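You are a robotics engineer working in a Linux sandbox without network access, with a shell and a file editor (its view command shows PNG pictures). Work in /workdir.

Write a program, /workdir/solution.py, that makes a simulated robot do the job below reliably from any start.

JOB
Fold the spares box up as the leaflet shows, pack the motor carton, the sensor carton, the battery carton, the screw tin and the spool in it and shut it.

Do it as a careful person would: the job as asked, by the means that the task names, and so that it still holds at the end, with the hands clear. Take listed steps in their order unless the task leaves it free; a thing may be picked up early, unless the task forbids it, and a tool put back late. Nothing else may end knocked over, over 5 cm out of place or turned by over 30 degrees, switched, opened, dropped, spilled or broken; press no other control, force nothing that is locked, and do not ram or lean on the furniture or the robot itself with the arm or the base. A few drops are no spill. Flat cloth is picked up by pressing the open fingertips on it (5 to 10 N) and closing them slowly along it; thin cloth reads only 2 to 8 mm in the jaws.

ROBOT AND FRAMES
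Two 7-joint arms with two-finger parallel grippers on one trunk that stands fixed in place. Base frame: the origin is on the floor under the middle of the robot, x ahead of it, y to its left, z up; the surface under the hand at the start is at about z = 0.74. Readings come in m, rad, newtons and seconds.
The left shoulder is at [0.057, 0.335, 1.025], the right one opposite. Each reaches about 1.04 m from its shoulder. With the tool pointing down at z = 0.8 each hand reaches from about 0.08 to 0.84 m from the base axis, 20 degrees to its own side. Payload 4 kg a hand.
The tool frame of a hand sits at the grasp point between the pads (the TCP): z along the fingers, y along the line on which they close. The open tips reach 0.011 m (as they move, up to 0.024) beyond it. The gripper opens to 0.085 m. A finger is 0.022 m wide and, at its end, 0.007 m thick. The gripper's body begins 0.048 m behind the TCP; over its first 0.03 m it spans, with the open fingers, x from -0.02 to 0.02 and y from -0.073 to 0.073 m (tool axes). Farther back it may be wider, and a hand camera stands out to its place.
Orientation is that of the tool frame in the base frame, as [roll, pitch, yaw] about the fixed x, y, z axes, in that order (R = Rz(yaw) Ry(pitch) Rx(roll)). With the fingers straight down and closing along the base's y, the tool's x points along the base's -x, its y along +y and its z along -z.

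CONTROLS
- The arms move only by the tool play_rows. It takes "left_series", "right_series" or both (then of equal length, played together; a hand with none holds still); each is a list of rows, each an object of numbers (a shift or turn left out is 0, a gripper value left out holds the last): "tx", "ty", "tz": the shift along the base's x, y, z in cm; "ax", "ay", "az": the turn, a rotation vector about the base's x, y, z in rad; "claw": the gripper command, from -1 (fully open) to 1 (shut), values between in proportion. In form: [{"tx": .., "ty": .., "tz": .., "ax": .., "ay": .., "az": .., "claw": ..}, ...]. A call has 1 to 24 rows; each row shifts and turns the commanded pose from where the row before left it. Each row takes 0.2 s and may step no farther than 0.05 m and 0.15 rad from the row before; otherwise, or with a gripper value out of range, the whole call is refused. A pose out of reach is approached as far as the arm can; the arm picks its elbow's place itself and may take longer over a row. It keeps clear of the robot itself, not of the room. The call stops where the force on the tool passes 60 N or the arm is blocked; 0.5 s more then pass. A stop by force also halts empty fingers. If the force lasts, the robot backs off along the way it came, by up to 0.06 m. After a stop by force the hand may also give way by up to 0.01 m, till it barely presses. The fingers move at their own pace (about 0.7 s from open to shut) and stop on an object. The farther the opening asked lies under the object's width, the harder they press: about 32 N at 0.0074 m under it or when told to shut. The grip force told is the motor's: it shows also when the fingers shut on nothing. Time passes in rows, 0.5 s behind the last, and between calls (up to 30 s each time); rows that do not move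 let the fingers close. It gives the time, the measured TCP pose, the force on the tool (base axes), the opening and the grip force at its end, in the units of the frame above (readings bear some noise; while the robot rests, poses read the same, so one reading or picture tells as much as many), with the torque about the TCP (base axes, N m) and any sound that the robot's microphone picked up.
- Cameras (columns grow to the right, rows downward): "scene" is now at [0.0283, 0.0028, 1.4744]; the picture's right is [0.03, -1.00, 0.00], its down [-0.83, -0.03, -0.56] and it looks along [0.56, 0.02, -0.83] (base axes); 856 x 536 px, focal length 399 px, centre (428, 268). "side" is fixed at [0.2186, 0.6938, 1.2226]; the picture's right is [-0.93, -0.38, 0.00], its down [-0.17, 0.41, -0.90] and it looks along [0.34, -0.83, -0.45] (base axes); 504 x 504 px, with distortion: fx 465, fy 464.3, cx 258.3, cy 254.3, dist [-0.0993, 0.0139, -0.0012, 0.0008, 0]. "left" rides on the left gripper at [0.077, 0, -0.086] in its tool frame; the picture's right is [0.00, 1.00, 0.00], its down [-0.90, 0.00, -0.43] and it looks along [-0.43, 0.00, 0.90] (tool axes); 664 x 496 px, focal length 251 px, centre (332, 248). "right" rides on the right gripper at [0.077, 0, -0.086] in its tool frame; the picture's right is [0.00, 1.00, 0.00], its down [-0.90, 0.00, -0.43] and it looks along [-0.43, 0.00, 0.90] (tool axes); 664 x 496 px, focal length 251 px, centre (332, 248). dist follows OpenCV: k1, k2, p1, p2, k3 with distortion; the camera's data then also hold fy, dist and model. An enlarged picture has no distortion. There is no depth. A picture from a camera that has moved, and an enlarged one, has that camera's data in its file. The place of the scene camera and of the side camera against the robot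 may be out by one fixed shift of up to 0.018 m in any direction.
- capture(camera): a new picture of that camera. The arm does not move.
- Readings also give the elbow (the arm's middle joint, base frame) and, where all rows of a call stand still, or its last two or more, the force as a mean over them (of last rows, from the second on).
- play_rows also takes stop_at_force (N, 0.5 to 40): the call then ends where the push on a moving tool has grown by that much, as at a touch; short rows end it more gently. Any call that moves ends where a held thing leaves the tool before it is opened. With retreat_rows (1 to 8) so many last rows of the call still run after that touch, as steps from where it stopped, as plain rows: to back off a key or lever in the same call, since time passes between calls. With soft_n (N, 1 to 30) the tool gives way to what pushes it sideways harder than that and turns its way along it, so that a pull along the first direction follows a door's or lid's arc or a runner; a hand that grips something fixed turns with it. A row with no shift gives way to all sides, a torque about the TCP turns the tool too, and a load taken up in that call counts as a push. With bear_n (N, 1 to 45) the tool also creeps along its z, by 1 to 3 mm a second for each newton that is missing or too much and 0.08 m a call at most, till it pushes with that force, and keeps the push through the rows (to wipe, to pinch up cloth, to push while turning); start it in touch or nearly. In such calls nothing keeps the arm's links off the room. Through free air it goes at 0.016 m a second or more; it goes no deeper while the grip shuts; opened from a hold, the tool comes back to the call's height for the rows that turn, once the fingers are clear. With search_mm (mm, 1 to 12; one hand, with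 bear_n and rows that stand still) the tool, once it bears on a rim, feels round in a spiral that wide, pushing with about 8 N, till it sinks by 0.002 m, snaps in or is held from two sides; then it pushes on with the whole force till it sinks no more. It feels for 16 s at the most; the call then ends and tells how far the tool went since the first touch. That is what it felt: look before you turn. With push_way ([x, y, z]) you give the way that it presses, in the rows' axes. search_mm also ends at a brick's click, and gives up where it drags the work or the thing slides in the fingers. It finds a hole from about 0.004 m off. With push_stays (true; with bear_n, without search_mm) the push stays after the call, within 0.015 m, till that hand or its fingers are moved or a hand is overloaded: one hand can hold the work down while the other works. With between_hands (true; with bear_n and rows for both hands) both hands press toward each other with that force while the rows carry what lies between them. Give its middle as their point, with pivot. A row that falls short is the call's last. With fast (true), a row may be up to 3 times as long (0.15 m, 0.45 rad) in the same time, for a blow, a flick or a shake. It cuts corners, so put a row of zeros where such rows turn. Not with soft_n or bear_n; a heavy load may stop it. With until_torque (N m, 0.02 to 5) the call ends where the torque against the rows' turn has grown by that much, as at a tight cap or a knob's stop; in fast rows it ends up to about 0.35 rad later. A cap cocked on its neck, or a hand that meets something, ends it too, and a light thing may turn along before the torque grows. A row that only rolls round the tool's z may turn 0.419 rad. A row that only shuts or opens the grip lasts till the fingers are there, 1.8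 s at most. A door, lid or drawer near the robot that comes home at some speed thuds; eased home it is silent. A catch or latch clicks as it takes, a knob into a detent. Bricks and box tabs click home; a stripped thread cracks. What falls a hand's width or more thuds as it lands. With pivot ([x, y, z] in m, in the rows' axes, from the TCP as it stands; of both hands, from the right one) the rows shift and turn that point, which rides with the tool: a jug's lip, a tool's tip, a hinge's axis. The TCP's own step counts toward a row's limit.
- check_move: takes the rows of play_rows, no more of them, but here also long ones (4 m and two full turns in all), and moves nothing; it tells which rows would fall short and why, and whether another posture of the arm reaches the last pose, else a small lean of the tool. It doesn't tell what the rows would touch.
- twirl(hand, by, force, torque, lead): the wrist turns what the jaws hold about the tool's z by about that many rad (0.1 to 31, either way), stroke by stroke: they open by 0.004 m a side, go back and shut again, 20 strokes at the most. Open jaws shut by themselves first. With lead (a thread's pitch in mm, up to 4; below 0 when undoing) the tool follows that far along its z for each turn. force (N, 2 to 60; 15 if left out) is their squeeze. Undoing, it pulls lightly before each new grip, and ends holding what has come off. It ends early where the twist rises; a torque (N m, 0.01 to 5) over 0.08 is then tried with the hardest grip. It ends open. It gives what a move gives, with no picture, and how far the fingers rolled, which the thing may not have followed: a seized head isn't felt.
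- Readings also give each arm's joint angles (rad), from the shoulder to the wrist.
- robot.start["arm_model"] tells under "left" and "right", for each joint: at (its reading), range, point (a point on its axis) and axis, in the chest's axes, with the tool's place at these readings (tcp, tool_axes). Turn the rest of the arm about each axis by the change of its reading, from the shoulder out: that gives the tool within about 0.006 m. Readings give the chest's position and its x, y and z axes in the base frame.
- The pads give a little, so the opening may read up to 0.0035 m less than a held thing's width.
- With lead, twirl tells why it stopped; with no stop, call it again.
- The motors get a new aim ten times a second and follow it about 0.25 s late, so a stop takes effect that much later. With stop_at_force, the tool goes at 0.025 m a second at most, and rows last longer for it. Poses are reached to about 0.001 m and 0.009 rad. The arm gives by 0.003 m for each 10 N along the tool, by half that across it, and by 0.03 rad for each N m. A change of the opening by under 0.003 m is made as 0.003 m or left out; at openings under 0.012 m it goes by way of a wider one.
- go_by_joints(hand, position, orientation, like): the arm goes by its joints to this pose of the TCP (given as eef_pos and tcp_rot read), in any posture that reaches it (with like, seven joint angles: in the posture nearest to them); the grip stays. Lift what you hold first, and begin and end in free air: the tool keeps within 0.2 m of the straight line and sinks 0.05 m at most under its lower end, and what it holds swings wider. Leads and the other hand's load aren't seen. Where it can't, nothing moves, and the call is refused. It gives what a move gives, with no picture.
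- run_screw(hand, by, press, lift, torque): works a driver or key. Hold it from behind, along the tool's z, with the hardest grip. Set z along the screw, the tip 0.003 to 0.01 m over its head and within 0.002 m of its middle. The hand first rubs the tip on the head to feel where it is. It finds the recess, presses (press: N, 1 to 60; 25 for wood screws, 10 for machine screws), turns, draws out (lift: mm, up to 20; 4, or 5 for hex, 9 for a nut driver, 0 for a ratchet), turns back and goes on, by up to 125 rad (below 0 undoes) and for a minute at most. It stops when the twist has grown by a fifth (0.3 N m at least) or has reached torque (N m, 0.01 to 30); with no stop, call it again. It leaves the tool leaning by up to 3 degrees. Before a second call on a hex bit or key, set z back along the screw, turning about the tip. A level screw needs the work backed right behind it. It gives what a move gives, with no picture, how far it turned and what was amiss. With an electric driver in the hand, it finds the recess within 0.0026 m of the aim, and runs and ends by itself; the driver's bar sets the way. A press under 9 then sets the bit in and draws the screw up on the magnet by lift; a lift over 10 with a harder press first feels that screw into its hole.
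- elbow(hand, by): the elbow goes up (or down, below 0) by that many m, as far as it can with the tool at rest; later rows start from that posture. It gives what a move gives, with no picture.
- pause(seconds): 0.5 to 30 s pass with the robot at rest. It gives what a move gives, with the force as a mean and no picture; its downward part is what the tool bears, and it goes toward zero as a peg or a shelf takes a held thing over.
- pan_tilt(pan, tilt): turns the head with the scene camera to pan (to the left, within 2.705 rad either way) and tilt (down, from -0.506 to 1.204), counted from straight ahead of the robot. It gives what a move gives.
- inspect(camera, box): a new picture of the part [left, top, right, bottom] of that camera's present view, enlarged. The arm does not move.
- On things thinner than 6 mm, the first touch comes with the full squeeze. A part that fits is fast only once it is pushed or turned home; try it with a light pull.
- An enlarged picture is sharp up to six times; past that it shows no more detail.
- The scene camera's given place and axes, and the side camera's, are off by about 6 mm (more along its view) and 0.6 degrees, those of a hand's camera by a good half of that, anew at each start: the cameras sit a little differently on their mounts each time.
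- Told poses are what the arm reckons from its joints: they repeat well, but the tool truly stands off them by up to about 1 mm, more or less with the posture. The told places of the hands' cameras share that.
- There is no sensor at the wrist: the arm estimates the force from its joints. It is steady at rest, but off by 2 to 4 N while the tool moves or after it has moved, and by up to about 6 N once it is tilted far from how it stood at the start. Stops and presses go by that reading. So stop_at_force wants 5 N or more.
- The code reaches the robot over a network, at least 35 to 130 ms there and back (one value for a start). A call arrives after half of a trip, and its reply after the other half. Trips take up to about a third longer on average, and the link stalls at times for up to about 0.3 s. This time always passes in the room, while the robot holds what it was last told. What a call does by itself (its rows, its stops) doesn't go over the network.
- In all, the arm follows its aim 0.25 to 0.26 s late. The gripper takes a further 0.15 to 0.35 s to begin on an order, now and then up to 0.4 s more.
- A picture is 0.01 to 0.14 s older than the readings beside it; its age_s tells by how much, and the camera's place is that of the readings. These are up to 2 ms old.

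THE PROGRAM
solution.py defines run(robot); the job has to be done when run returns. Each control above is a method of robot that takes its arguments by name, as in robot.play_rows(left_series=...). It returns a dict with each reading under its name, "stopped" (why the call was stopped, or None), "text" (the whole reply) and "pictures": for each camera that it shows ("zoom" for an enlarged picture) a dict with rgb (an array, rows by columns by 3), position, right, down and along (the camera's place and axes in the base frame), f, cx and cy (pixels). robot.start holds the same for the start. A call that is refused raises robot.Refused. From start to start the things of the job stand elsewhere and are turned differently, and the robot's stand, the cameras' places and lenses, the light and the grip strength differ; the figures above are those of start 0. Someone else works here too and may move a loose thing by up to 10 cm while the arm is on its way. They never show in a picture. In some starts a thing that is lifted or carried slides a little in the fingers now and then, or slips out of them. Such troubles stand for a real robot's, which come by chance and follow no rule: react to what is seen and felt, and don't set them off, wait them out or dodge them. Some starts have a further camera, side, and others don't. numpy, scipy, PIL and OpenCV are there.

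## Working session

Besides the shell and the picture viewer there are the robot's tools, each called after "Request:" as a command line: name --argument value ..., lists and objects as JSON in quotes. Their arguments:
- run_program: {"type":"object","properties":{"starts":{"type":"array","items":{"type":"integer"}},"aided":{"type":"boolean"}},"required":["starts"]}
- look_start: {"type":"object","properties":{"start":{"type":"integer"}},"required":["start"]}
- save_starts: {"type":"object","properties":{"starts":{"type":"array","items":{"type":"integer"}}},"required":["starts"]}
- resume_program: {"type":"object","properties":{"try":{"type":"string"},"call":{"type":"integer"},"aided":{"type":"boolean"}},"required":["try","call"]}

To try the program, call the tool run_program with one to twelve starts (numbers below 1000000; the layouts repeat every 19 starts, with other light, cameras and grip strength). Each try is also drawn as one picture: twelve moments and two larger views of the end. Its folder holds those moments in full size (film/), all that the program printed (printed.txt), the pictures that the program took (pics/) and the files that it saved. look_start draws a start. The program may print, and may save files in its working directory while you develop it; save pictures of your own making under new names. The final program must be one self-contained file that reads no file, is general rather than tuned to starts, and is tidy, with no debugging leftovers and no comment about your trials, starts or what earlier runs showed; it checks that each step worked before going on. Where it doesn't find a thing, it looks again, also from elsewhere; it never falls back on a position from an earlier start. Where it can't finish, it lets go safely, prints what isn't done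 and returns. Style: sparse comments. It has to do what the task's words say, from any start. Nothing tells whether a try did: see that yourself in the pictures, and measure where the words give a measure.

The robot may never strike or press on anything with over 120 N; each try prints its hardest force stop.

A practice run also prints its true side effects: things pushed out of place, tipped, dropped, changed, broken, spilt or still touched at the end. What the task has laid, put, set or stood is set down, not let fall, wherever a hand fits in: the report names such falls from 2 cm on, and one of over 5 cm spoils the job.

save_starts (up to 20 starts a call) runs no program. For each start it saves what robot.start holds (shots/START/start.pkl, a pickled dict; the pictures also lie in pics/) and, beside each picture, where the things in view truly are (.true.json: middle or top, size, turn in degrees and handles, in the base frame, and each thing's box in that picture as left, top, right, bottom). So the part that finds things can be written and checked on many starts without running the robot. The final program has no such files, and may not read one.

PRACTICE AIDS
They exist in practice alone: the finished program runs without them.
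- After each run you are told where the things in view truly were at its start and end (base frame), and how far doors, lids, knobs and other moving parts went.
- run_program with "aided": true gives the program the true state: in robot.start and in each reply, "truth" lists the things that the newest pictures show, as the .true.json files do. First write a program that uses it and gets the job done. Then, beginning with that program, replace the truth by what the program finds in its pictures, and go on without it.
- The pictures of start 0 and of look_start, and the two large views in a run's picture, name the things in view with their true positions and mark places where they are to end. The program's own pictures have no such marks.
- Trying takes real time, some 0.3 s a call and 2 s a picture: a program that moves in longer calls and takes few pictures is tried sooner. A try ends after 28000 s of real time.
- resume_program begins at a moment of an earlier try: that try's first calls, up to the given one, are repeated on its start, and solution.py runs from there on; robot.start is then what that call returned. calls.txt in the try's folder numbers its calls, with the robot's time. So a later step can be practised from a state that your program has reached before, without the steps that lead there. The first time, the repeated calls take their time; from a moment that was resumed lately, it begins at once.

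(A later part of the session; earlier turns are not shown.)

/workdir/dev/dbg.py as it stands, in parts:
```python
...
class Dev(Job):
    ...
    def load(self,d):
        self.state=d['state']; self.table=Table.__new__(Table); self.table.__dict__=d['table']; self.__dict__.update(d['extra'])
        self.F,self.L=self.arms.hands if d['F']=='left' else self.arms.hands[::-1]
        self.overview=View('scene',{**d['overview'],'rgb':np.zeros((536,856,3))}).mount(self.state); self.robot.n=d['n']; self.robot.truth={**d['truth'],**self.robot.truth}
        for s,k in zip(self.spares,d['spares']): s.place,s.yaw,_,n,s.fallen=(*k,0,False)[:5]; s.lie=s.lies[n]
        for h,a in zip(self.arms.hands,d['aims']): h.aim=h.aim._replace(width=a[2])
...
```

Request:
run_program --starts '[101,112,113,115,102,109]'

```text
start 101: the program ran to its end; ended at 908 s after 437 calls; force stops 0; side effects: none; picture: runs/060_start101/film.png
truly, at the start (base frame, m): spares box middle [0.462, 0.166, 0.741], turned 155.0 degrees; motor carton middle [0.696, 0.207, 0.75], turned -146.0 degrees; spares box inside top [0.461, 0.165, 0.743], turned 155.0 degrees; sensor carton middle [0.651, 0.087, 0.749], turned 83.0 degrees; battery carton middle [0.651, 0.005, 0.748], turned 98.0 degrees; screw tin middle [0.709, 0.028, 0.748], turned -99.0 degrees; spool middle [0.639, -0.131, 0.749], turned 13.0 degrees; alcohol bottle middle [0.453, -0.258, 0.786], turned -90.0 degrees; spares box front wall middle [0.505, 0.258, 0.741], turned to -0.0 degrees (shut 90.0, open 0.0); spares box wall top middle [0.517, 0.282, 0.741], turned to -0.0 degrees (shut 90.0, open 0.0); spares box inner wall middle [0.528, 0.307, 0.741], turned to -0.0 degrees (shut 90.0, open 0.0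); flux bottle middle [0.392, -0.258, 0.772], turned -90.0 degrees; glue remover bottle middle [0.515, -0.258, 0.777], turned -90.0 degrees; spares box right front ear middle [0.401, 0.308, 0.741], turned to -0.0 degrees (shut 90.0, open 0.0); lens fluid bottle middle [0.335, -0.258, 0.781], turned -90.0 degrees; contact cleaner bottle middle [0.575, -0.258, 0.79], turned -90.0 degrees
truly, at the end (base frame, m): spares box middle [0.444, 0.164, 0.741], turned 178.0 degrees; motor carton middle [0.408, 0.192, 0.753], turned 178.0 degrees; spares box inside top [0.444, 0.162, 0.743], turned 178.0 degrees; sensor carton middle [0.495, 0.133, 0.752], turned -2.0 degrees; battery carton middle [0.487, 0.186, 0.751], turned 178.0 degrees; screw tin middle [0.387, 0.137, 0.751], turned -103.0 degrees; spool middle [0.437, 0.129, 0.752], turned 11.0 degrees; cleaning caddy middle [0.42, -0.45, 0.754], turned -90.0 degrees; alcohol bottle middle [0.453, -0.258, 0.786], turned -90.0 degrees; spares box wall top middle [0.446, 0.237, 0.789], turned to 93.1 degrees (shut 90.0, open 0.0); flux bottle middle [0.392, -0.258, 0.772], turned -90.0 degrees; lens fluid bottle middle [0.335, -0.258, 0.781], turned -90.0 degrees; spares box right front ear middle [0.383, 0.239, 0.766], turned to 89.6 degrees (shut 90.0, open 0.0); spares box front wall middle [0.446, 0.241, 0.766], turned to 89.4 degrees (shut 90.0, open 0.0); spares box lid flap middle [0.445, 0.229, 0.772], turned to 87.7 degrees (shut 90.0, open 0.0); glue remover bottle middle [0.515, -0.258, 0.777], turned -90.0 degrees
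truly, parts that move: spares box front wall turns from 90 (shut) to 0 (open) degrees: -0 at the start, -0.1 to 91.8 on the way, 89.4 at the end; spares box wall top turns from 90 (shut) to 0 (open) degrees: -0 at the start, -0 to 95 on the way, 93.1 at the end; spares box inner wall turns from 90 (shut) to 0 (open) degrees: -0 at the start, -0 to 124.8 on the way, 86 at the end; spares box right front ear turns from 90 (shut) to 0 (open) degrees: -0 at the start, -25.8 to 149 on the way, 89.6 at the end; spares box right side turns from 90 (shut) to 0 (open) degrees: 0 at the start, 0 to 145.3 on the way, 89.7 at the end; spares box right back ear turns from 90 (shut) to 0 (open) degrees: 0 at the start, -25.7 to 148.3 on the way, 89.4 at the end; spares box back wall turns from 90 (shut) to 0 (open) degrees: -0 at the start, -0.1 to 90.5 on the way, 87.3 at the end; spares box right lid wing turns from 90 (shut) to 0 (open) degrees: 0 at the start, 0 to 166.9 on the way, 99.8 at the end

start 112: the program ran to its end; ended at 951 s after 460 calls; force stops 0; side effects: none; picture: runs/060_start112/film.png
truly, at the start (base frame, m): spares box middle [0.434, 0.066, 0.741], turned 12.0 degrees; motor carton middle [0.733, 0.217, 0.75], turned 19.0 degrees; spares box inside top [0.434, 0.067, 0.743], turned 12.0 degrees; sensor carton middle [0.721, 0.001, 0.749], turned -81.0 degrees; battery carton middle [0.612, -0.097, 0.748], turned -11.0 degrees; screw tin middle [0.645, 0.076, 0.748], turned -140.0 degrees; spool middle [0.622, -0.183, 0.749], turned 86.0 degrees; spares box right lid wing middle [0.498, 0.282, 0.741], turned to 0.0 degrees (shut 90.0, open 0.0); spares box right back ear middle [0.527, 0.187, 0.741], turned to 0.0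 degrees (shut 90.0, open 0.0); spares box lid middle [0.395, 0.258, 0.741], turned to 0.0 degrees (shut 90.0, open 0.0); spares box back wall middle [0.414, 0.164, 0.741], turned to 0.0 degrees (shut 90.0, open 0.0); spares box inner wall middle [0.465, -0.086, 0.741], turned to 0.0 degrees (shut 90.0, open 0.0); spares box right side middle [0.548, 0.089, 0.741], turned to 0.0 degrees (shut 90.0, open 0.0); spares box lid flap middle [0.377, 0.347, 0.741], turned to -0.0 degrees (shut 90.0, open 0.0); spares box wall top middle [0.46, -0.06, 0.741], turned to 0.0 degrees (shut 90.0, open 0.0); alcohol bottle middle [0.453, -0.358, 0.786], turned -90.0 degrees
truly, at the end (base frame, m): spares box middle [0.447, 0.019, 0.741], turned 1.0 degrees; motor carton middle [0.406, -0.008, 0.753], turned 1.0 degrees; spares box inside top [0.447, 0.02, 0.743], turned 1.0 degrees; sensor carton middle [0.496, 0.049, 0.752], turned 1.0 degrees; battery carton middle [0.489, -0.006, 0.751], turned 1.0 degrees; screw tin middle [0.388, 0.047, 0.751], turned -141.0 degrees; spool middle [0.44, 0.052, 0.752], turned 86.0 degrees; alcohol bottle middle [0.453, -0.358, 0.786], turned -90.0 degrees; flux bottle middle [0.392, -0.358, 0.772], turned -90.0 degrees; lens fluid bottle middle [0.335, -0.358, 0.781], turned -90.0 degrees; glue remover bottle middle [0.515, -0.358, 0.777], turned -90.0 degrees; cleaning caddy middle [0.42, -0.55, 0.754], turned -90.0 degrees; contact cleaner bottle middle [0.575, -0.358, 0.79], turned -90.0 degrees; main controller module middle [0.575, 0.547, 0.746], turned -90.0 degrees; blue cloth middle [0.608, -0.549, 0.75], its own corners [[0.546, -0.411, 0.741], [0.546, -0.697, 0.741], [0.689, -0.688, 0.741], [0.66, -0.397, 0.743]], 45% lying open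; motor driver module middle [0.637, 0.56, 0.75], turned -90.0 degrees
truly, parts that move: spares box right lid wing turns from 90 (shut) to 0 (open) degrees: 0 at the start, 0 to 167.9 on the way, 98.8 at the end; spares box right back ear turns from 90 (shut) to 0 (open) degrees: 0 at the start, -12.8 to 148.1 on the way, 89.4 at the end; spares box lid turns from 90 (shut) to 0 (open) degrees: 0 at the start, -3.6 to 92 on the way, 92 at the end; spares box back wall turns from 90 (shut) to 0 (open) degrees: 0 at the start, -0.1 to 90.5 on the way, 87.4 at the end; spares box inner wall turns from 90 (shut) to 0 (open) degrees: 0 at the start, 0 to 128.3 on the way, 88.3 at the end; spares box right side turns from 90 (shut) to 0 (open) degrees: 0 at the start, 0 to 140.6 on the way, 89.4 at the end; spares box lid flap turns from 90 (shut) to 0 (open) degrees: -0 at the start, -0 to 107.5 on the way, 87.5 at the end; spares box wall top turns from 90 (shut) to 0 (open) degrees: 0 at the start, 0 to 92.5 on the way, 90.8 at the end

start 113: the program ran to its end; ended at 942 s after 456 calls; force stops 0; side effects: none; picture: runs/060_start113/film.png
truly, at the start (base frame, m): spares box middle [0.45, 0.047, 0.741], turned 162.0 degrees; motor carton middle [0.642, 0.218, 0.75], turned -108.0 degrees; spares box inside top [0.45, 0.045, 0.743], turned 162.0 degrees; sensor carton middle [0.671, 0.13, 0.749], turned 74.0 degrees; battery carton middle [0.641, -0.077, 0.748], turned -85.0 degrees; screw tin middle [0.645, 0.026, 0.748], turned 77.0 degrees; spool middle [0.56, -0.218, 0.749], turned -102.0 degrees; spares box left lid wing middle [0.488, -0.175, 0.741], turned to 0.0 degrees (shut 90.0, open 0.0); contact cleaner bottle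 middle [0.525, -0.358, 0.79], turned -90.0 degrees; spares box left back ear middle [0.529, -0.084, 0.741], turned to 0.0 degrees (shut 90.0, open 0.0); spares box inner wall middle [0.499, 0.194, 0.741], turned to 0.0 degrees (shut 90.0, open 0.0); spares box wall top middle [0.49, 0.169, 0.741], turned to -0.0 degrees (shut 90.0, open 0.0); spares box lid middle [0.389, -0.139, 0.741], turned to 0.0 degrees (shut 90.0, open 0.0); glue remover bottle middle [0.465, -0.358, 0.777], turned -90.0 degrees; spares box front wall middle [0.482, 0.143, 0.741], turned to -0.0 degrees (shut 90.0, open 0.0); spares box lid flap middle [0.361, -0.226, 0.741], turned to 0.0 degrees (shut 90.0, open 0.0)
truly, at the end (base frame, m): spares box middle [0.428, 0.062, 0.741], turned 179.0 degrees; motor carton middle [0.39, 0.089, 0.753], turned 179.0 degrees; spares box inside top [0.428, 0.06, 0.743], turned 179.0 degrees; sensor carton middle [0.478, 0.03, 0.752], turned -1.0 degrees; battery carton middle [0.471, 0.084, 0.751], turned -1.0 degrees; screw tin middle [0.369, 0.035, 0.751], turned 77.0 degrees; spool middle [0.421, 0.028, 0.752], turned -103.0 degrees; alcohol bottle middle [0.403, -0.358, 0.786], turned -90.0 degrees; glue remover bottle middle [0.465, -0.358, 0.777], turned -90.0 degrees; flux bottle middle [0.342, -0.358, 0.772], turned -90.0 degrees; contact cleaner bottle middle [0.525, -0.358, 0.79], turned -90.0 degrees; lens fluid bottle middle [0.285, -0.358, 0.781], turned -90.0 degrees; cleaning caddy middle [0.37, -0.55, 0.754], turned -90.0 degrees; main controller module middle [0.525, 0.547, 0.746], turned -90.0 degrees; blue cloth middle [0.559, -0.549, 0.75], its own corners [[0.497, -0.411, 0.741], [0.496, -0.697, 0.741], [0.639, -0.688, 0.741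], [0.61, -0.397, 0.743]], 45% lying open; motor driver module middle [0.587, 0.56, 0.75], turned -90.0 degrees
truly, parts that move: spares box left lid wing turns from 90 (shut) to 0 (open) degrees: 0 at the start, 0 to 169.1 on the way, 100.1 at the end; spares box left back ear turns from 90 (shut) to 0 (open) degrees: 0 at the start, -12.9 to 147.6 on the way, 89.4 at the end; spares box inner wall turns from 90 (shut) to 0 (open) degrees: 0 at the start, 0 to 123.3 on the way, 88.1 at the end; spares box wall top turns from 90 (shut) to 0 (open) degrees: -0 at the start, -0 to 92.7 on the way, 91 at the end; spares box lid turns from 90 (shut) to 0 (open) degrees: 0 at the start, -2.8 to 92.7 on the way, 92.7 at the end; spares box front wall turns from 90 (shut) to 0 (open) degrees: -0 at the start, -0.1 to 91.9 on the way, 89.4 at the end; spares box lid flap turns from 90 (shut) to 0 (open) degrees: 0 at the start, 0 to 106.9 on the way, 86.9 at the end; spares box right side turns from 90 (shut) to 0 (open) degrees: 0 at the start, 0 to 144.6 on the way, 89.5 at the end
raise the back wall: right hand out of reach, approached as far as the arm can: row 1 (row 1: the arm can't take that pose from this posture; short by 0.0 m and 0.052 rad)
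solution.py:270: RuntimeWarning: divide by zero encountered in divide
  slope = (teal[:, 2:-6] - teal[:, 6:-2]) / np.maximum(inside, teal.max(1, keepdims=True) / 2 + 6)
solution.py:274: RuntimeWarning: invalid value encountered in multiply
  best = np.argmax((valid & peak) * np.minimum(slope, .5) * np.exp(-(steps / span) ** 2), 1)
solution.py:278: RuntimeWarning: invalid value encountered in add
  return steps[best] + .25 * np.clip((a - c) / np.minimum(a - 2 * b + c, -1e-6), -1, 1), found

start 115: the program ran to its end; ended at 919 s after 474 calls; force stops 0; side effects: none; picture: runs/060_start115/film.png
truly, at the start (base frame, m): spares box middle [0.382, -0.108, 0.741], turned -1.0 degrees; motor carton middle [0.587, 0.038, 0.75], turned 0.0 degrees; spares box inside top [0.382, -0.106, 0.743], turned -1.0 degrees; sensor carton middle [0.613, 0.122, 0.749], turned -84.0 degrees; battery carton middle [0.629, -0.086, 0.748], turned -96.0 degrees; screw tin middle [0.678, 0.04, 0.748], turned 67.0 degrees; spool middle [0.582, -0.202, 0.749], turned -131.0 degrees; spares box right front ear middle [0.496, -0.212, 0.741], turned to -0.0 degrees (shut 90.0, open 0.0); spares box wall top middle [0.38, -0.236, 0.741], turned to -0.0 degrees (shut 90.0, open 0.0); spares box right side middle [0.497, -0.109, 0.741], turned to 0.0 degrees (shut 90.0, open 0.0); spares box front wall middle [0.381, -0.209, 0.741], turned to -0.0 degrees (shut 90.0, open 0.0); spares box inner wall middle [0.38, -0.263, 0.741], turned to 0.0 degrees (shut 90.0, open 0.0); contact cleaner bottle middle [0.525, -0.408, 0.79], turned -90.0 degrees; glue remover bottle middle [0.465, -0.408, 0.777], turned -90.0 degrees; alcohol bottle middle [0.403, -0.408, 0.786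], turned -90.0 degrees; spares box right lid wing middle [0.489, 0.09, 0.741], turned to 0.0 degrees (shut 90.0, open 0.0)
truly, at the end (base frame, m): spares box middle [0.426, -0.023, 0.741], turned -1.0 degrees; motor carton middle [0.389, -0.048, 0.753], turned -1.0 degrees; spares box inside top [0.426, -0.021, 0.743], turned -1.0 degrees; sensor carton middle [0.477, 0.007, 0.752], turned 180.0 degrees; battery carton middle [0.472, -0.047, 0.751], turned -90.0 degrees; screw tin middle [0.369, 0.007, 0.751], turned 67.0 degrees; spool middle [0.419, 0.009, 0.752], turned -131.0 degrees; alcohol bottle middle [0.403, -0.408, 0.786], turned -90.0 degrees; glue remover bottle middle [0.465, -0.408, 0.777], turned -90.0 degrees; flux bottle middle [0.342, -0.408, 0.772], turned -90.0 degrees; contact cleaner bottle middle [0.525, -0.408, 0.79], turned -90.0 degrees; lens fluid bottle middle [0.285, -0.408, 0.781], turned -90.0 degrees; main controller module middle [0.525, 0.497, 0.746], turned -90.0 degrees; cleaning caddy middle [0.37, -0.6, 0.754], turned -90.0 degrees; motor driver module middle [0.587, 0.51, 0.75], turned -90.0 degrees; blue cloth middle [0.559, -0.599, 0.75], its own corners [[0.497, -0.461, 0.741], [0.496, -0.747, 0.741], [0.639, -0.738, 0.741], [0.61, -0.447, 0.743]], 45% lying open
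truly, parts that move: spares box right front ear turns from 90 (shut) to 0 (open) degrees: -0 at the start, -14.4 to 144.9 on the way, 89.6 at the end; spares box wall top turns from 90 (shut) to 0 (open) degrees: -0 at the start, -0 to 92.1 on the way, 90.4 at the end; spares box right side turns from 90 (shut) to 0 (open) degrees: 0 at the start, 0 to 141.4 on the way, 89.4 at the end; spares box front wall turns from 90 (shut) to 0 (open) degrees: -0 at the start, -0.1 to 91.3 on the way, 89.4 at the end; spares box inner wall turns from 90 (shut) to 0 (open) degrees: 0 at the start, 0 to 123.2 on the way, 88.8 at the end; spares box right lid wing turns from 90 (shut) to 0 (open) degrees: 0 at the start, 0 to 167.5 on the way, 99.8 at the end; spares box left lid wing turns from 90 (shut) to 0 (open) degrees: 0 at the start, 0 to 167.4 on the way, 100 at the end; spares box lid turns from 90 (shut) to 0 (open) degrees: 0 at the start, -5.2 to 92.6 on the way, 92.6 at the end

start 102: the program ran to its end; ended at 946 s after 469 calls; force stops 0; side effects: none; picture: runs/060_start102/film.png
truly, at the start (base frame, m): spares box middle [0.45, 0.058, 0.741], turned -6.0 degrees; motor carton middle [0.677, 0.179, 0.75], turned -5.0 degrees; spares box inside top [0.45, 0.059, 0.743], turned -6.0 degrees; sensor carton middle [0.756, 0.062, 0.749], turned -44.0 degrees; battery carton middle [0.755, 0.192, 0.748], turned -159.0 degrees; screw tin middle [0.678, -0.095, 0.748], turned 50.0 degrees; spool middle [0.602, -0.22, 0.749], turned -152.0 degrees; spares box lid middle [0.469, 0.253, 0.741], turned to -0.0 degrees (shut 90.0, open 0.0); spares box back wall middle [0.46, 0.158, 0.741], turned to -0.0 degrees (shut 90.0, open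 0.0); spares box right lid wing middle [0.574, 0.245, 0.741], turned to 0.0 degrees (shut 90.0, open 0.0); spares box right back ear middle [0.575, 0.146, 0.741], turned to 0.0 degrees (shut 90.0, open 0.0); spares box inner wall middle [0.434, -0.097, 0.741], turned to 0.0 degrees (shut 90.0, open 0.0); spares box right front ear middle [0.555, -0.056, 0.741], turned to -0.0 degrees (shut 90.0, open 0.0); spares box wall top middle [0.437, -0.07, 0.741], turned to 0.0 degrees (shut 90.0, open 0.0); spares box lid flap middle [0.478, 0.343, 0.741], turned to -0.0 degrees (shut 90.0, open 0.0); spares box front wall middle [0.44, -0.043, 0.741], turned to -0.0 degrees (shut 90.0, open 0.0)
truly, at the end (base frame, m): spares box middle [0.502, -0.001, 0.741], turned 1.0 degrees; motor carton middle [0.464, -0.027, 0.753], turned 0.0 degrees; spares box inside top [0.502, 0.001, 0.743], turned 1.0 degrees; sensor carton middle [0.551, 0.031, 0.752], turned 1.0 degrees; battery carton middle [0.544, -0.022, 0.751], turned -178.0 degrees; screw tin middle [0.444, 0.027, 0.751], turned 54.0 degrees; spool middle [0.495, 0.033, 0.752], turned -150.0 degrees; lens fluid bottle middle [0.385, -0.408, 0.781], turned -90.0 degrees; flux bottle middle [0.442, -0.408, 0.772], turned -90.0 degrees; alcohol bottle middle [0.503, -0.408, 0.786], turned -90.0 degrees; glue remover bottle middle [0.565, -0.408, 0.777], turned -90.0 degrees; contact cleaner bottle middle [0.625, -0.408, 0.79], turned -90.0 degrees; cleaning caddy middle [0.47, -0.6, 0.754], turned -90.0 degrees; main controller module middle [0.625, 0.497, 0.746], turned -90.0 degrees; motor driver module middle [0.687, 0.51, 0.75], turned -90.0 degrees; blue cloth middle [0.659, -0.599, 0.75], its own corners [[0.597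, -0.461, 0.741], [0.596, -0.747, 0.741], [0.739, -0.738, 0.741], [0.71, -0.447, 0.743]], 45% lying open
truly, parts that move: spares box lid turns from 90 (shut) to 0 (open) degrees: -0 at the start, -1.8 to 92.6 on the way, 92.6 at the end; spares box back wall turns from 90 (shut) to 0 (open) degrees: -0 at the start, -0.1 to 90.5 on the way, 87.4 at the end; spares box right lid wing turns from 90 (shut) to 0 (open) degrees: 0 at the start, 0 to 169.8 on the way, 99.6 at the end; spares box right back ear turns from 90 (shut) to 0 (open) degrees: 0 at the start, -11.4 to 144.7 on the way, 89.4 at the end; spares box inner wall turns from 90 (shut) to 0 (open) degrees: 0 at the start, 0 to 123.8 on the way, 88.3 at the end; spares box right front ear turns from 90 (shut) to 0 (open) degrees: -0 at the start, -11.4 to 147.1 on the way, 89.6 at the end; spares box wall top turns from 90 (shut) to 0 (open) degrees: 0 at the start, 0 to 92.6 on the way, 90.9 at the end; spares box lid flap turns from 90 (shut) to 0 (open) degrees: -0 at the start, -0 to 106.8 on the way, 87 at the end

start 109: the program ran to its end; ended at 988 s after 489 calls; force stops 0; side effects: none; picture: runs/060_start109/film.png
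truly, at the start (base frame, m): spares box middle [0.399, 0.109, 0.741], turned 9.0 degrees; motor carton middle [0.583, 0.183, 0.75], turned -57.0 degrees; spares box inside top [0.398, 0.111, 0.743], turned 9.0 degrees; sensor carton middle [0.559, 0.276, 0.749], turned -115.0 degrees; battery carton middle [0.599, 0.045, 0.748], turned 126.0 degrees; screw tin middle [0.666, 0.215, 0.748], turned 113.0 degrees; spool middle [0.619, -0.041, 0.749], turned 130.0 degrees; spares box right lid wing middle [0.472, 0.322, 0.741], turned to 0.0 degrees (shut 90.0, open 0.0); blue cloth middle [0.558, -0.449, 0.75], its own corners [[0.496, -0.311, 0.741], [0.496, -0.597, 0.741], [0.639, -0.588, 0.741], [0.61, -0.297, 0.743]], 45% lying open; cleaning caddy middle [0.37, -0.45, 0.754], turned -90.0 degrees; spares box lid flap middle [0.354, 0.393, 0.741], turned to 0.0 degrees (shut 90.0, open 0.0); spares box lid middle [0.368, 0.303, 0.741], turned to 0.0 degrees (shut 90.0, open 0.0); main controller module middle [0.525, 0.647, 0.746], turned -90.0 degrees; spares box right back ear middle [0.497, 0.226, 0.741], turned to 0.0 degrees (shut 90.0, open 0.0); motor driver module middle [0.587, 0.66, 0.75], turned -90.0 degrees; spares box back wall middle [0.383, 0.209, 0.741], turned to 0.0 degrees (shut 90.0, open 0.0)
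truly, at the end (base frame, m): spares box middle [0.429, 0.09, 0.741], turned 1.0 degrees; motor carton middle [0.392, 0.063, 0.753], turned -179.0 degrees; spares box inside top [0.429, 0.092, 0.743], turned 1.0 degrees; sensor carton middle [0.479, 0.122, 0.752], turned -179.0 degrees; battery carton middle [0.477, 0.067, 0.751], turned -178.0 degrees; screw tin middle [0.371, 0.117, 0.751], turned 115.0 degrees; spool middle [0.42, 0.125, 0.752], turned 130.0 degrees; cleaning caddy middle [0.37, -0.45, 0.754], turned -90.0 degrees; alcohol bottle middle [0.403, -0.258, 0.786], turned -90.0 degrees; glue remover bottle middle [0.465, -0.258, 0.777], turned -90.0 degrees; flux bottle middle [0.342, -0.258, 0.772], turned -90.0 degrees; blue cloth middle [0.558, -0.449, 0.75], its own corners [[0.496, -0.311, 0.741], [0.496, -0.597, 0.741], [0.639, -0.588, 0.741], [0.61, -0.297, 0.743]], 45% lying open; contact cleaner bottle middle [0.525, -0.258, 0.79], turned -90.0 degrees; lens fluid bottle middle [0.285, -0.258, 0.781], turned -90.0 degrees; spares box back wall middle [0.427, 0.168, 0.766], turned to 87.4 degrees (shut 90.0, open 0.0); spares box left back ear middle [0.362, 0.162, 0.766], turned to 89.4 degrees (shut 90.0, open 0.0)
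truly, parts that move: spares box right lid wing turns from 90 (shut) to 0 (open) degrees: 0 at the start, 0 to 168.8 on the way, 99.5 at the end; spares box lid flap turns from 90 (shut) to 0 (open) degrees: 0 at the start, 0 to 108 on the way, 86.6 at the end; spares box lid turns from 90 (shut) to 0 (open) degrees: 0 at the start, -3.1 to 93 on the way, 93 at the end; spares box right back ear turns from 90 (shut) to 0 (open) degrees: 0 at the start, -11.6 to 146.1 on the way, 89.4 at the end; spares box back wall turns from 90 (shut) to 0 (open) degrees: 0 at the start, -0.1 to 90.5 on the way, 87.4 at the end; spares box left back ear turns from 90 (shut) to 0 (open) degrees: 0 at the start, -23.7 to 148.3 on the way, 89.4 at the end; spares box left side turns from 90 (shut) to 0 (open) degrees: 0 at the start, 0 to 144.6 on the way, 89.4 at the end; spares box left lid wing turns from 90 (shut) to 0 (open) degrees: 0 at the start, 0 to 166.9 on the way, 99.8 at the end
make room: the motor carton is not in the fingers
```

```bash
cd /workdir; grep -n -i "short\|out of reach" runs/060_start113/calls.txt | head; sed -n 1,3p runs/060_start113/calls.txt | cut -c1-300; ls runs/060_start113
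```

```text
1 2.3 s play_rows
2 3.4 s pan_tilt
3 4.5 s pause
calls.txt
film
film.png
pics
printed.txt
solution.py
```

View /workdir/runs/060_start115/film.png

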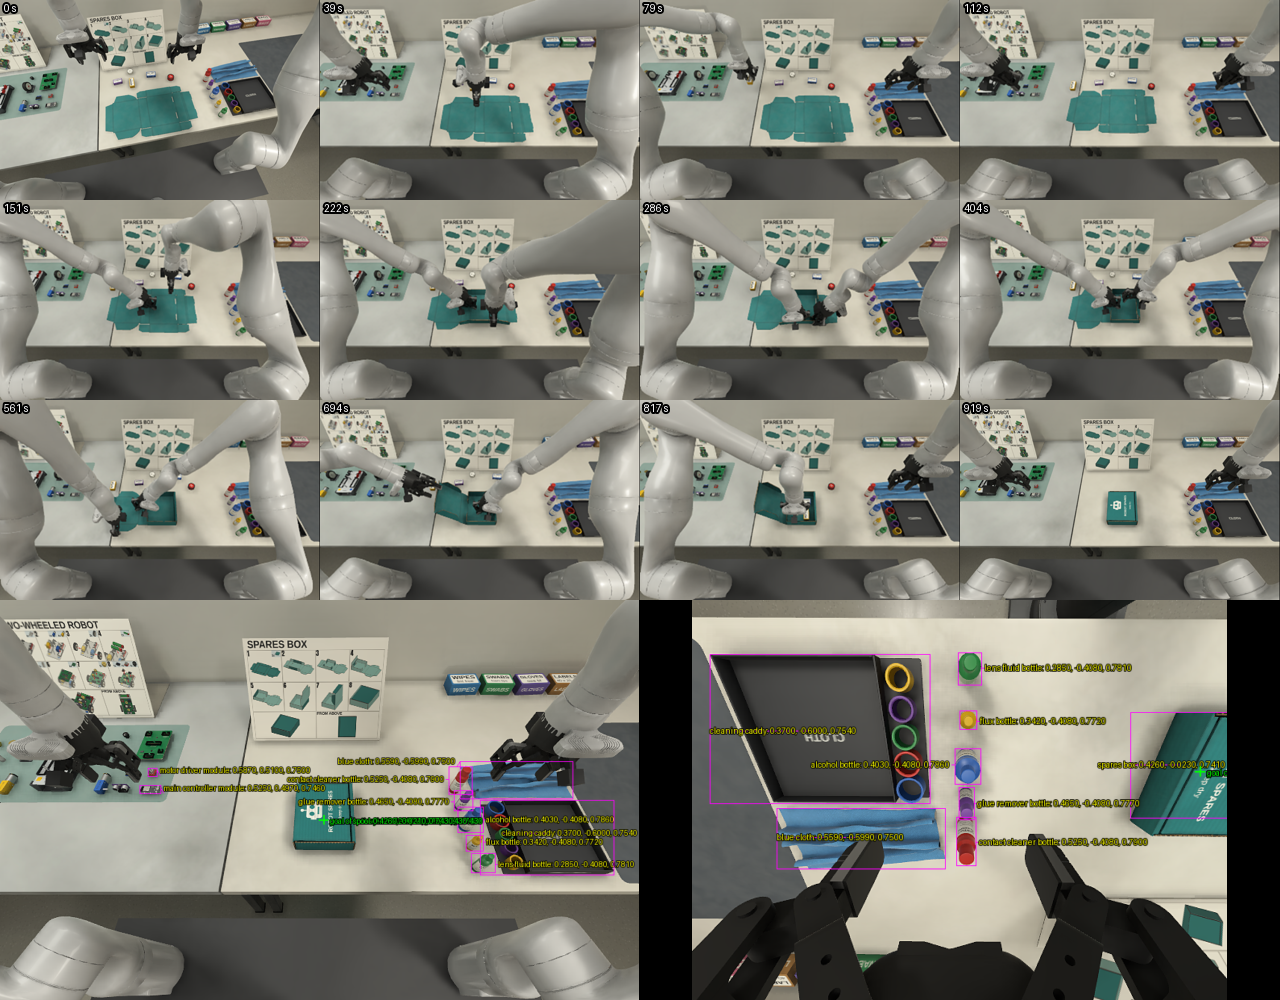

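```bash
cd /workdir; sed -n 315,375p runs/060_start113/calls.txt | cut -c1-120 | tr '\n' ';'; echo; cat runs/056_start20/printed.txt | cut -c1-260 | tail -20; ls runs/060_start113/pics | tail -40 | tr '\n' ' '
```

```text
315 712.3 s pause;316 712.4 s capture;317 713.7 s play_rows;318 715.8 s play_rows;319 716.6 s play_rows;320 717.8 s play_rows;321 719.2 s play_rows;322 720.3 s pause;323 720.4 s capture;324 723.2 s play_rows;325 723.3 s inspect;326 724.6 s inspect;327 728.9 s play_rows;328 730.0 s pause;329 730.2 s capture;330 731.5 s play_rows;331 733.3 s play_rows;332 734.5 s play_rows;333 738.2 s play_rows;334 739.3 s pause;335 739.4 s capture;336 740.6 s play_rows;337 742.8 s play_rows;338 743.7 s play_rows;339 745.1 s play_rows;340 746.3 s play_rows;341 747.4 s pause;342 747.5 s capture;343 750.5 s play_rows;344 756.0 s play_rows;345 759.7 s play_rows;346 760.8 s pause;347 761.0 s capture;348 762.4 s play_rows;349 764.0 s play_rows;350 766.2 s play_rows;351 771.6 s play_rows;352 775.2 s play_rows;353 777.0 s play_rows;354 777.1 s inspect;355 778.0 s play_rows;356 779.0 s pause;357 779.2 s capture;358 780.4 s play_rows;359 782.5 s play_rows;360 783.3 s play_rows;361 784.3 s play_rows;362 785.5 s play_rows;363 786.6 s pause;364 786.7 s capture;365 790.2 s play_rows;366 790.3 s inspect;367 791.4 s inspect;368 794.9 s play_rows;369 796.0 s pause;370 796.1 s capture;371 797.5 s play_rows;372 799.1 s play_rows;373 800.5 s play_rows;374 804.0 s play_rows;375 805.6 s play_rows;
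 T 67 425 -53 1.8 e -3.0 -25.5 1.8 a0.07 
 S 76 batter right 8 0.53 [631 -85   0] lie 1 e [1.6 0.7] 0
 S 89 batter right 25 0.50 [667 -85   0] lie 1 e [1.4 1. ] 1
  !! 230 ['heard: click, click']
 T 246 422 -28 -0.3 e 1.1 -0.5 0.7 a0.72 
  !! 313 ["left hand out of reach, approached as far as the arm can: row 1 (row 1: the arm can't take that pose from this posture; short by 0.0 m and 0.052 rad)"]
FAILED 313 raise the back wall : left hand out of reach, approached as far as the arm can: row 1 (row 1: the arm can't take that pose from this posture; short by 0.0 m and 0.052 rad)
 S 320 motor  scene 4 0.51 [584 277   0] lie 1 e [-0.5  0.1] -0
 S 384 batter right 8 0.57 [668 -86   0] lie 1 e [ 1.6 -0.1] 0
 S 397 batter right 25 0.56 [668 -85   0] lie 1 e [2.1 0.3] 0
 T 485 427 -23 1.6 e 0.7 -0.6 0.6 a0.41 ba=86(~87) li=95(~93) fl=85(~86)
 T 489 427 -23 1.6 e 0.7 -0.6 0.6 a0.41 ba=86(~87) li=95(~93) fl=87(~86)
0:0 1:38 2:90 3:108 4:126 5:142 6:158 7:176 8:192 9:210 10:236 11:263 12:282 13:300 14:333 15:355 16:379 17:417 18:438 19:459 20:461
END 21 call 489 x=426 y=-22 ya=1 fe-=90 wi-=100 fl=86 to=93 in=86 fr=89 wi+=100 li=93 be+=89 ba=87 si-=90 be-=89 si+=90 fe+=90
423_zoom.json 423_zoom.png 426_right.json 426_right.png 433_right.json 433_right.png 435_zoom.json 435_zoom.png 436_zoom.json 436_zoom.png 439_left.json 439_left.png 444_zoom.json 444_zoom.png 447_left.json 447_left.png 454_left.json 454_left.png 457_zoom.json 457_zoom.png 458_zoom.json 458_zoom.png 461_right.json 461_right.png 467_zoom.json 467_zoom.png 470_right.json 470_right.png 477_right.json 477_right.png 479_zoom.json 479_zoom.png 480_zoom.json 480_zoom.png 481_zoom.json 481_zoom.png 485_zoom.json 485_zoom.png 506_zoom.json 506_zoom.png 
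```

```bash
cd /workdir; sed -n 272,312p runs/060_start113/calls.txt | cut -c1-120 | tr '\n' ';'; echo; sed -n 296,335p runs/056_start20/calls.txt | tr '\n' ';'; python3 - <<'E'
import pickle,numpy as np
np.set_printoptions(suppress=True,precision=2,linewidth=200)
J=pickle.load(open('/workdir/runs/056_start20/joints.pkl','rb'))
for n,h,q in J:
    if 305<=n<=316 and h=='left': print(n,h,q)
E
grep -n tight runs/05[67]_start*/printed.txt | cut -c1-250
```

```text
272 617.9 s inspect;273 621.6 s play_rows;274 623.7 s play_rows;275 625.7 s play_rows;276 625.8 s inspect;277 628.4 s play_rows;278 629.4 s play_rows;279 630.8 s play_rows;280 635.6 s play_rows;281 643.2 s pause;282 645.4 s play_rows;283 647.5 s play_rows;284 648.7 s play_rows;285 649.9 s play_rows;286 655.3 s play_rows;287 658.9 s play_rows;288 659.0 s inspect;289 660.2 s inspect;290 660.4 s inspect;291 664.2 s play_rows;292 666.2 s play_rows;293 668.2 s play_rows;294 668.3 s inspect;295 670.6 s play_rows;296 672.0 s play_rows;297 676.4 s play_rows;298 687.0 s pause;299 690.4 s play_rows;300 691.2 s play_rows;301 692.4 s play_rows;302 695.6 s play_rows;303 695.8 s inspect;304 696.8 s inspect;305 697.9 s inspect;306 700.9 s play_rows;307 702.0 s pause;308 702.1 s capture;309 703.6 s play_rows;310 705.3 s play_rows;311 707.0 s play_rows;312 710.2 s play_rows;
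296 651.1 s pause;297 654.1 s play_rows;298 654.8 s play_rows;299 658.8 s play_rows;300 658.9 s inspect;301 660.2 s inspect;302 660.4 s inspect;303 664.4 s play_rows;304 666.5 s play_rows;305 668.5 s play_rows;306 668.6 s inspect;307 670.9 s play_rows;308 671.8 s play_rows;309 673.2 s play_rows;310 678.0 s play_rows;311 685.6 s pause;312 687.8 s play_rows;313 690.1 s play_rows;314 691.3 s play_rows;315 692.5 s play_rows;316 697.9 s play_rows;317 701.3 s play_rows;318 701.4 s inspect;319 702.7 s inspect;320 702.9 s inspect;321 706.9 s play_rows;322 708.9 s play_rows;323 710.9 s play_rows;324 711.0 s inspect;325 714.1 s play_rows;326 715.5 s play_rows;327 719.9 s play_rows;328 730.5 s pause;329 734.0 s play_rows;330 734.8 s play_rows;331 735.9 s play_rows;332 739.3 s play_rows;333 739.4 s inspect;334 740.5 s inspect;335 740.7 s inspect;runs/057_start28/printed.txt:5:tight 1l7 19l7 33r7 67l7 227r7
runs/057_start29/printed.txt:28:tight 1r7 19l7 33r7 246r7
runs/057_start31/printed.txt:5:tight 19l7 33r7 227r7
runs/057_start32/printed.txt:6:tight 1l7 19l7 33r7 67l7 227r7 256l7
runs/057_start34/printed.txt:2:tight 1r7 19l7 33r7 74r7 100l7 246r7
runs/057_start35/printed.txt:20:tight 1l7 19l7 33r7 237r7 336r7Traceback (most recent call last):
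  File "<stdin>", line 3, in <module>
FileNotFoundError: [Errno 2] No such file or directory: '/workdir/runs/056_start20/joints.pkl'
```

```bash
cd /workdir; cat dev/mont.py; ls runs/060_start115/pics/*.png | xargs -n1 basename | tr '\n' ' '
```

```text
import sys,glob
from PIL import Image,ImageDraw
def mont(files,out,w=640,cols=3):
    ims=[Image.open(f).convert('RGB') for f in files]
    ims=[i.resize((w,int(i.height*w/i.width))) for i in ims]; h=max(i.height for i in ims)
    W=Image.new('RGB',(w*min(cols,len(ims)),h*((len(ims)+cols-1)//cols)))
    for k,(i,f) in enumerate(zip(ims,files)):
        ImageDraw.Draw(i).text((4,2),f.split('/')[-1][:-4],fill='red',font_size=18); W.paste(i,((k%cols)*w,(k//cols)*h))
    W.save(out)
if __name__=='__main__':
    mont(sys.argv[3:],'/workdir/pics/m.png',int(sys.argv[1]),int(sys.argv[2]))
000_left.png 000_right.png 000_scene.png 000_side.png 004_scene.png 005_zoom.png 008_left.png 012_left.png 016_left.png 019_left.png 026_right.png 030_right.png 033_right.png 037_right.png 041_zoom.png 042_zoom.png 044_zoom.png 046_scene.png 047_zoom.png 048_zoom.png 052_left.png 059_left.png 067_left.png 080_zoom.png 084_scene.png 085_zoom.png 090_right.png 097_right.png 105_right.png 107_zoom.png 108_zoom.png 113_zoom.png 122_zoom.png 129_zoom.png 130_zoom.png 131_zoom.png 136_zoom.png 143_zoom.png 151_zoom.png 152_zoom.png 153_zoom.png 159_zoom.png 169_zoom.png 170_zoom.png 171_zoom.png 177_zoom.png 187_zoom.png 188_zoom.png 189_zoom.png 196_zoom.png 207_zoom.png 208_zoom.png 210_zoom.png 215_zoom.png 225_zoom.png 226_zoom.png 227_zoom.png 233_zoom.png 239_zoom.png 245_zoom.png 275_zoom.png 276_zoom.png 277_zoom.png 285_zoom.png 291_zoom.png 297_zoom.png 304_zoom.png 305_zoom.png 306_zoom.png 310_zoom.png 318_zoom.png 324_zoom.png 325_zoom.png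 327_zoom.png 331_zoom.png 337_zoom.png 344_zoom.png 345_zoom.png 346_zoom.png 350_zoom.png 360_zoom.png 371_zoom.png 372_zoom.png 373_zoom.png 376_left.png 382_zoom.png 385_left.png 392_left.png 394_zoom.png 395_zoom.png 399_left.png 405_zoom.png 408_left.png 415_left.png 417_zoom.png 418_zoom.png 421_right.png 427_right.png 435_right.png 439_right.png 444_zoom.png 447_right.png 454_right.png 456_zoom.png 457_zoom.png 460_left.png 466_zoom.png 469_left.png 476_left.png 478_zoom.png 479_zoom.png 482_right.png 487_zoom.png 490_right.png 497_right.png 499_zoom.png 500_zoom.png 501_zoom.png 506_zoom.png 526_zoom.png 
```

```bash
cd /workdir/runs/060_start115/pics; python3 /workdir/dev/mont.py 420 3 041_zoom.png 108_zoom.png 418_zoom.png 421_right.png 427_right.png 435_right.png 439_right.png 447_right.png 454_right.png 457_zoom.png 500_zoom.png 501_zoom.png
```

```text
(no output)
```

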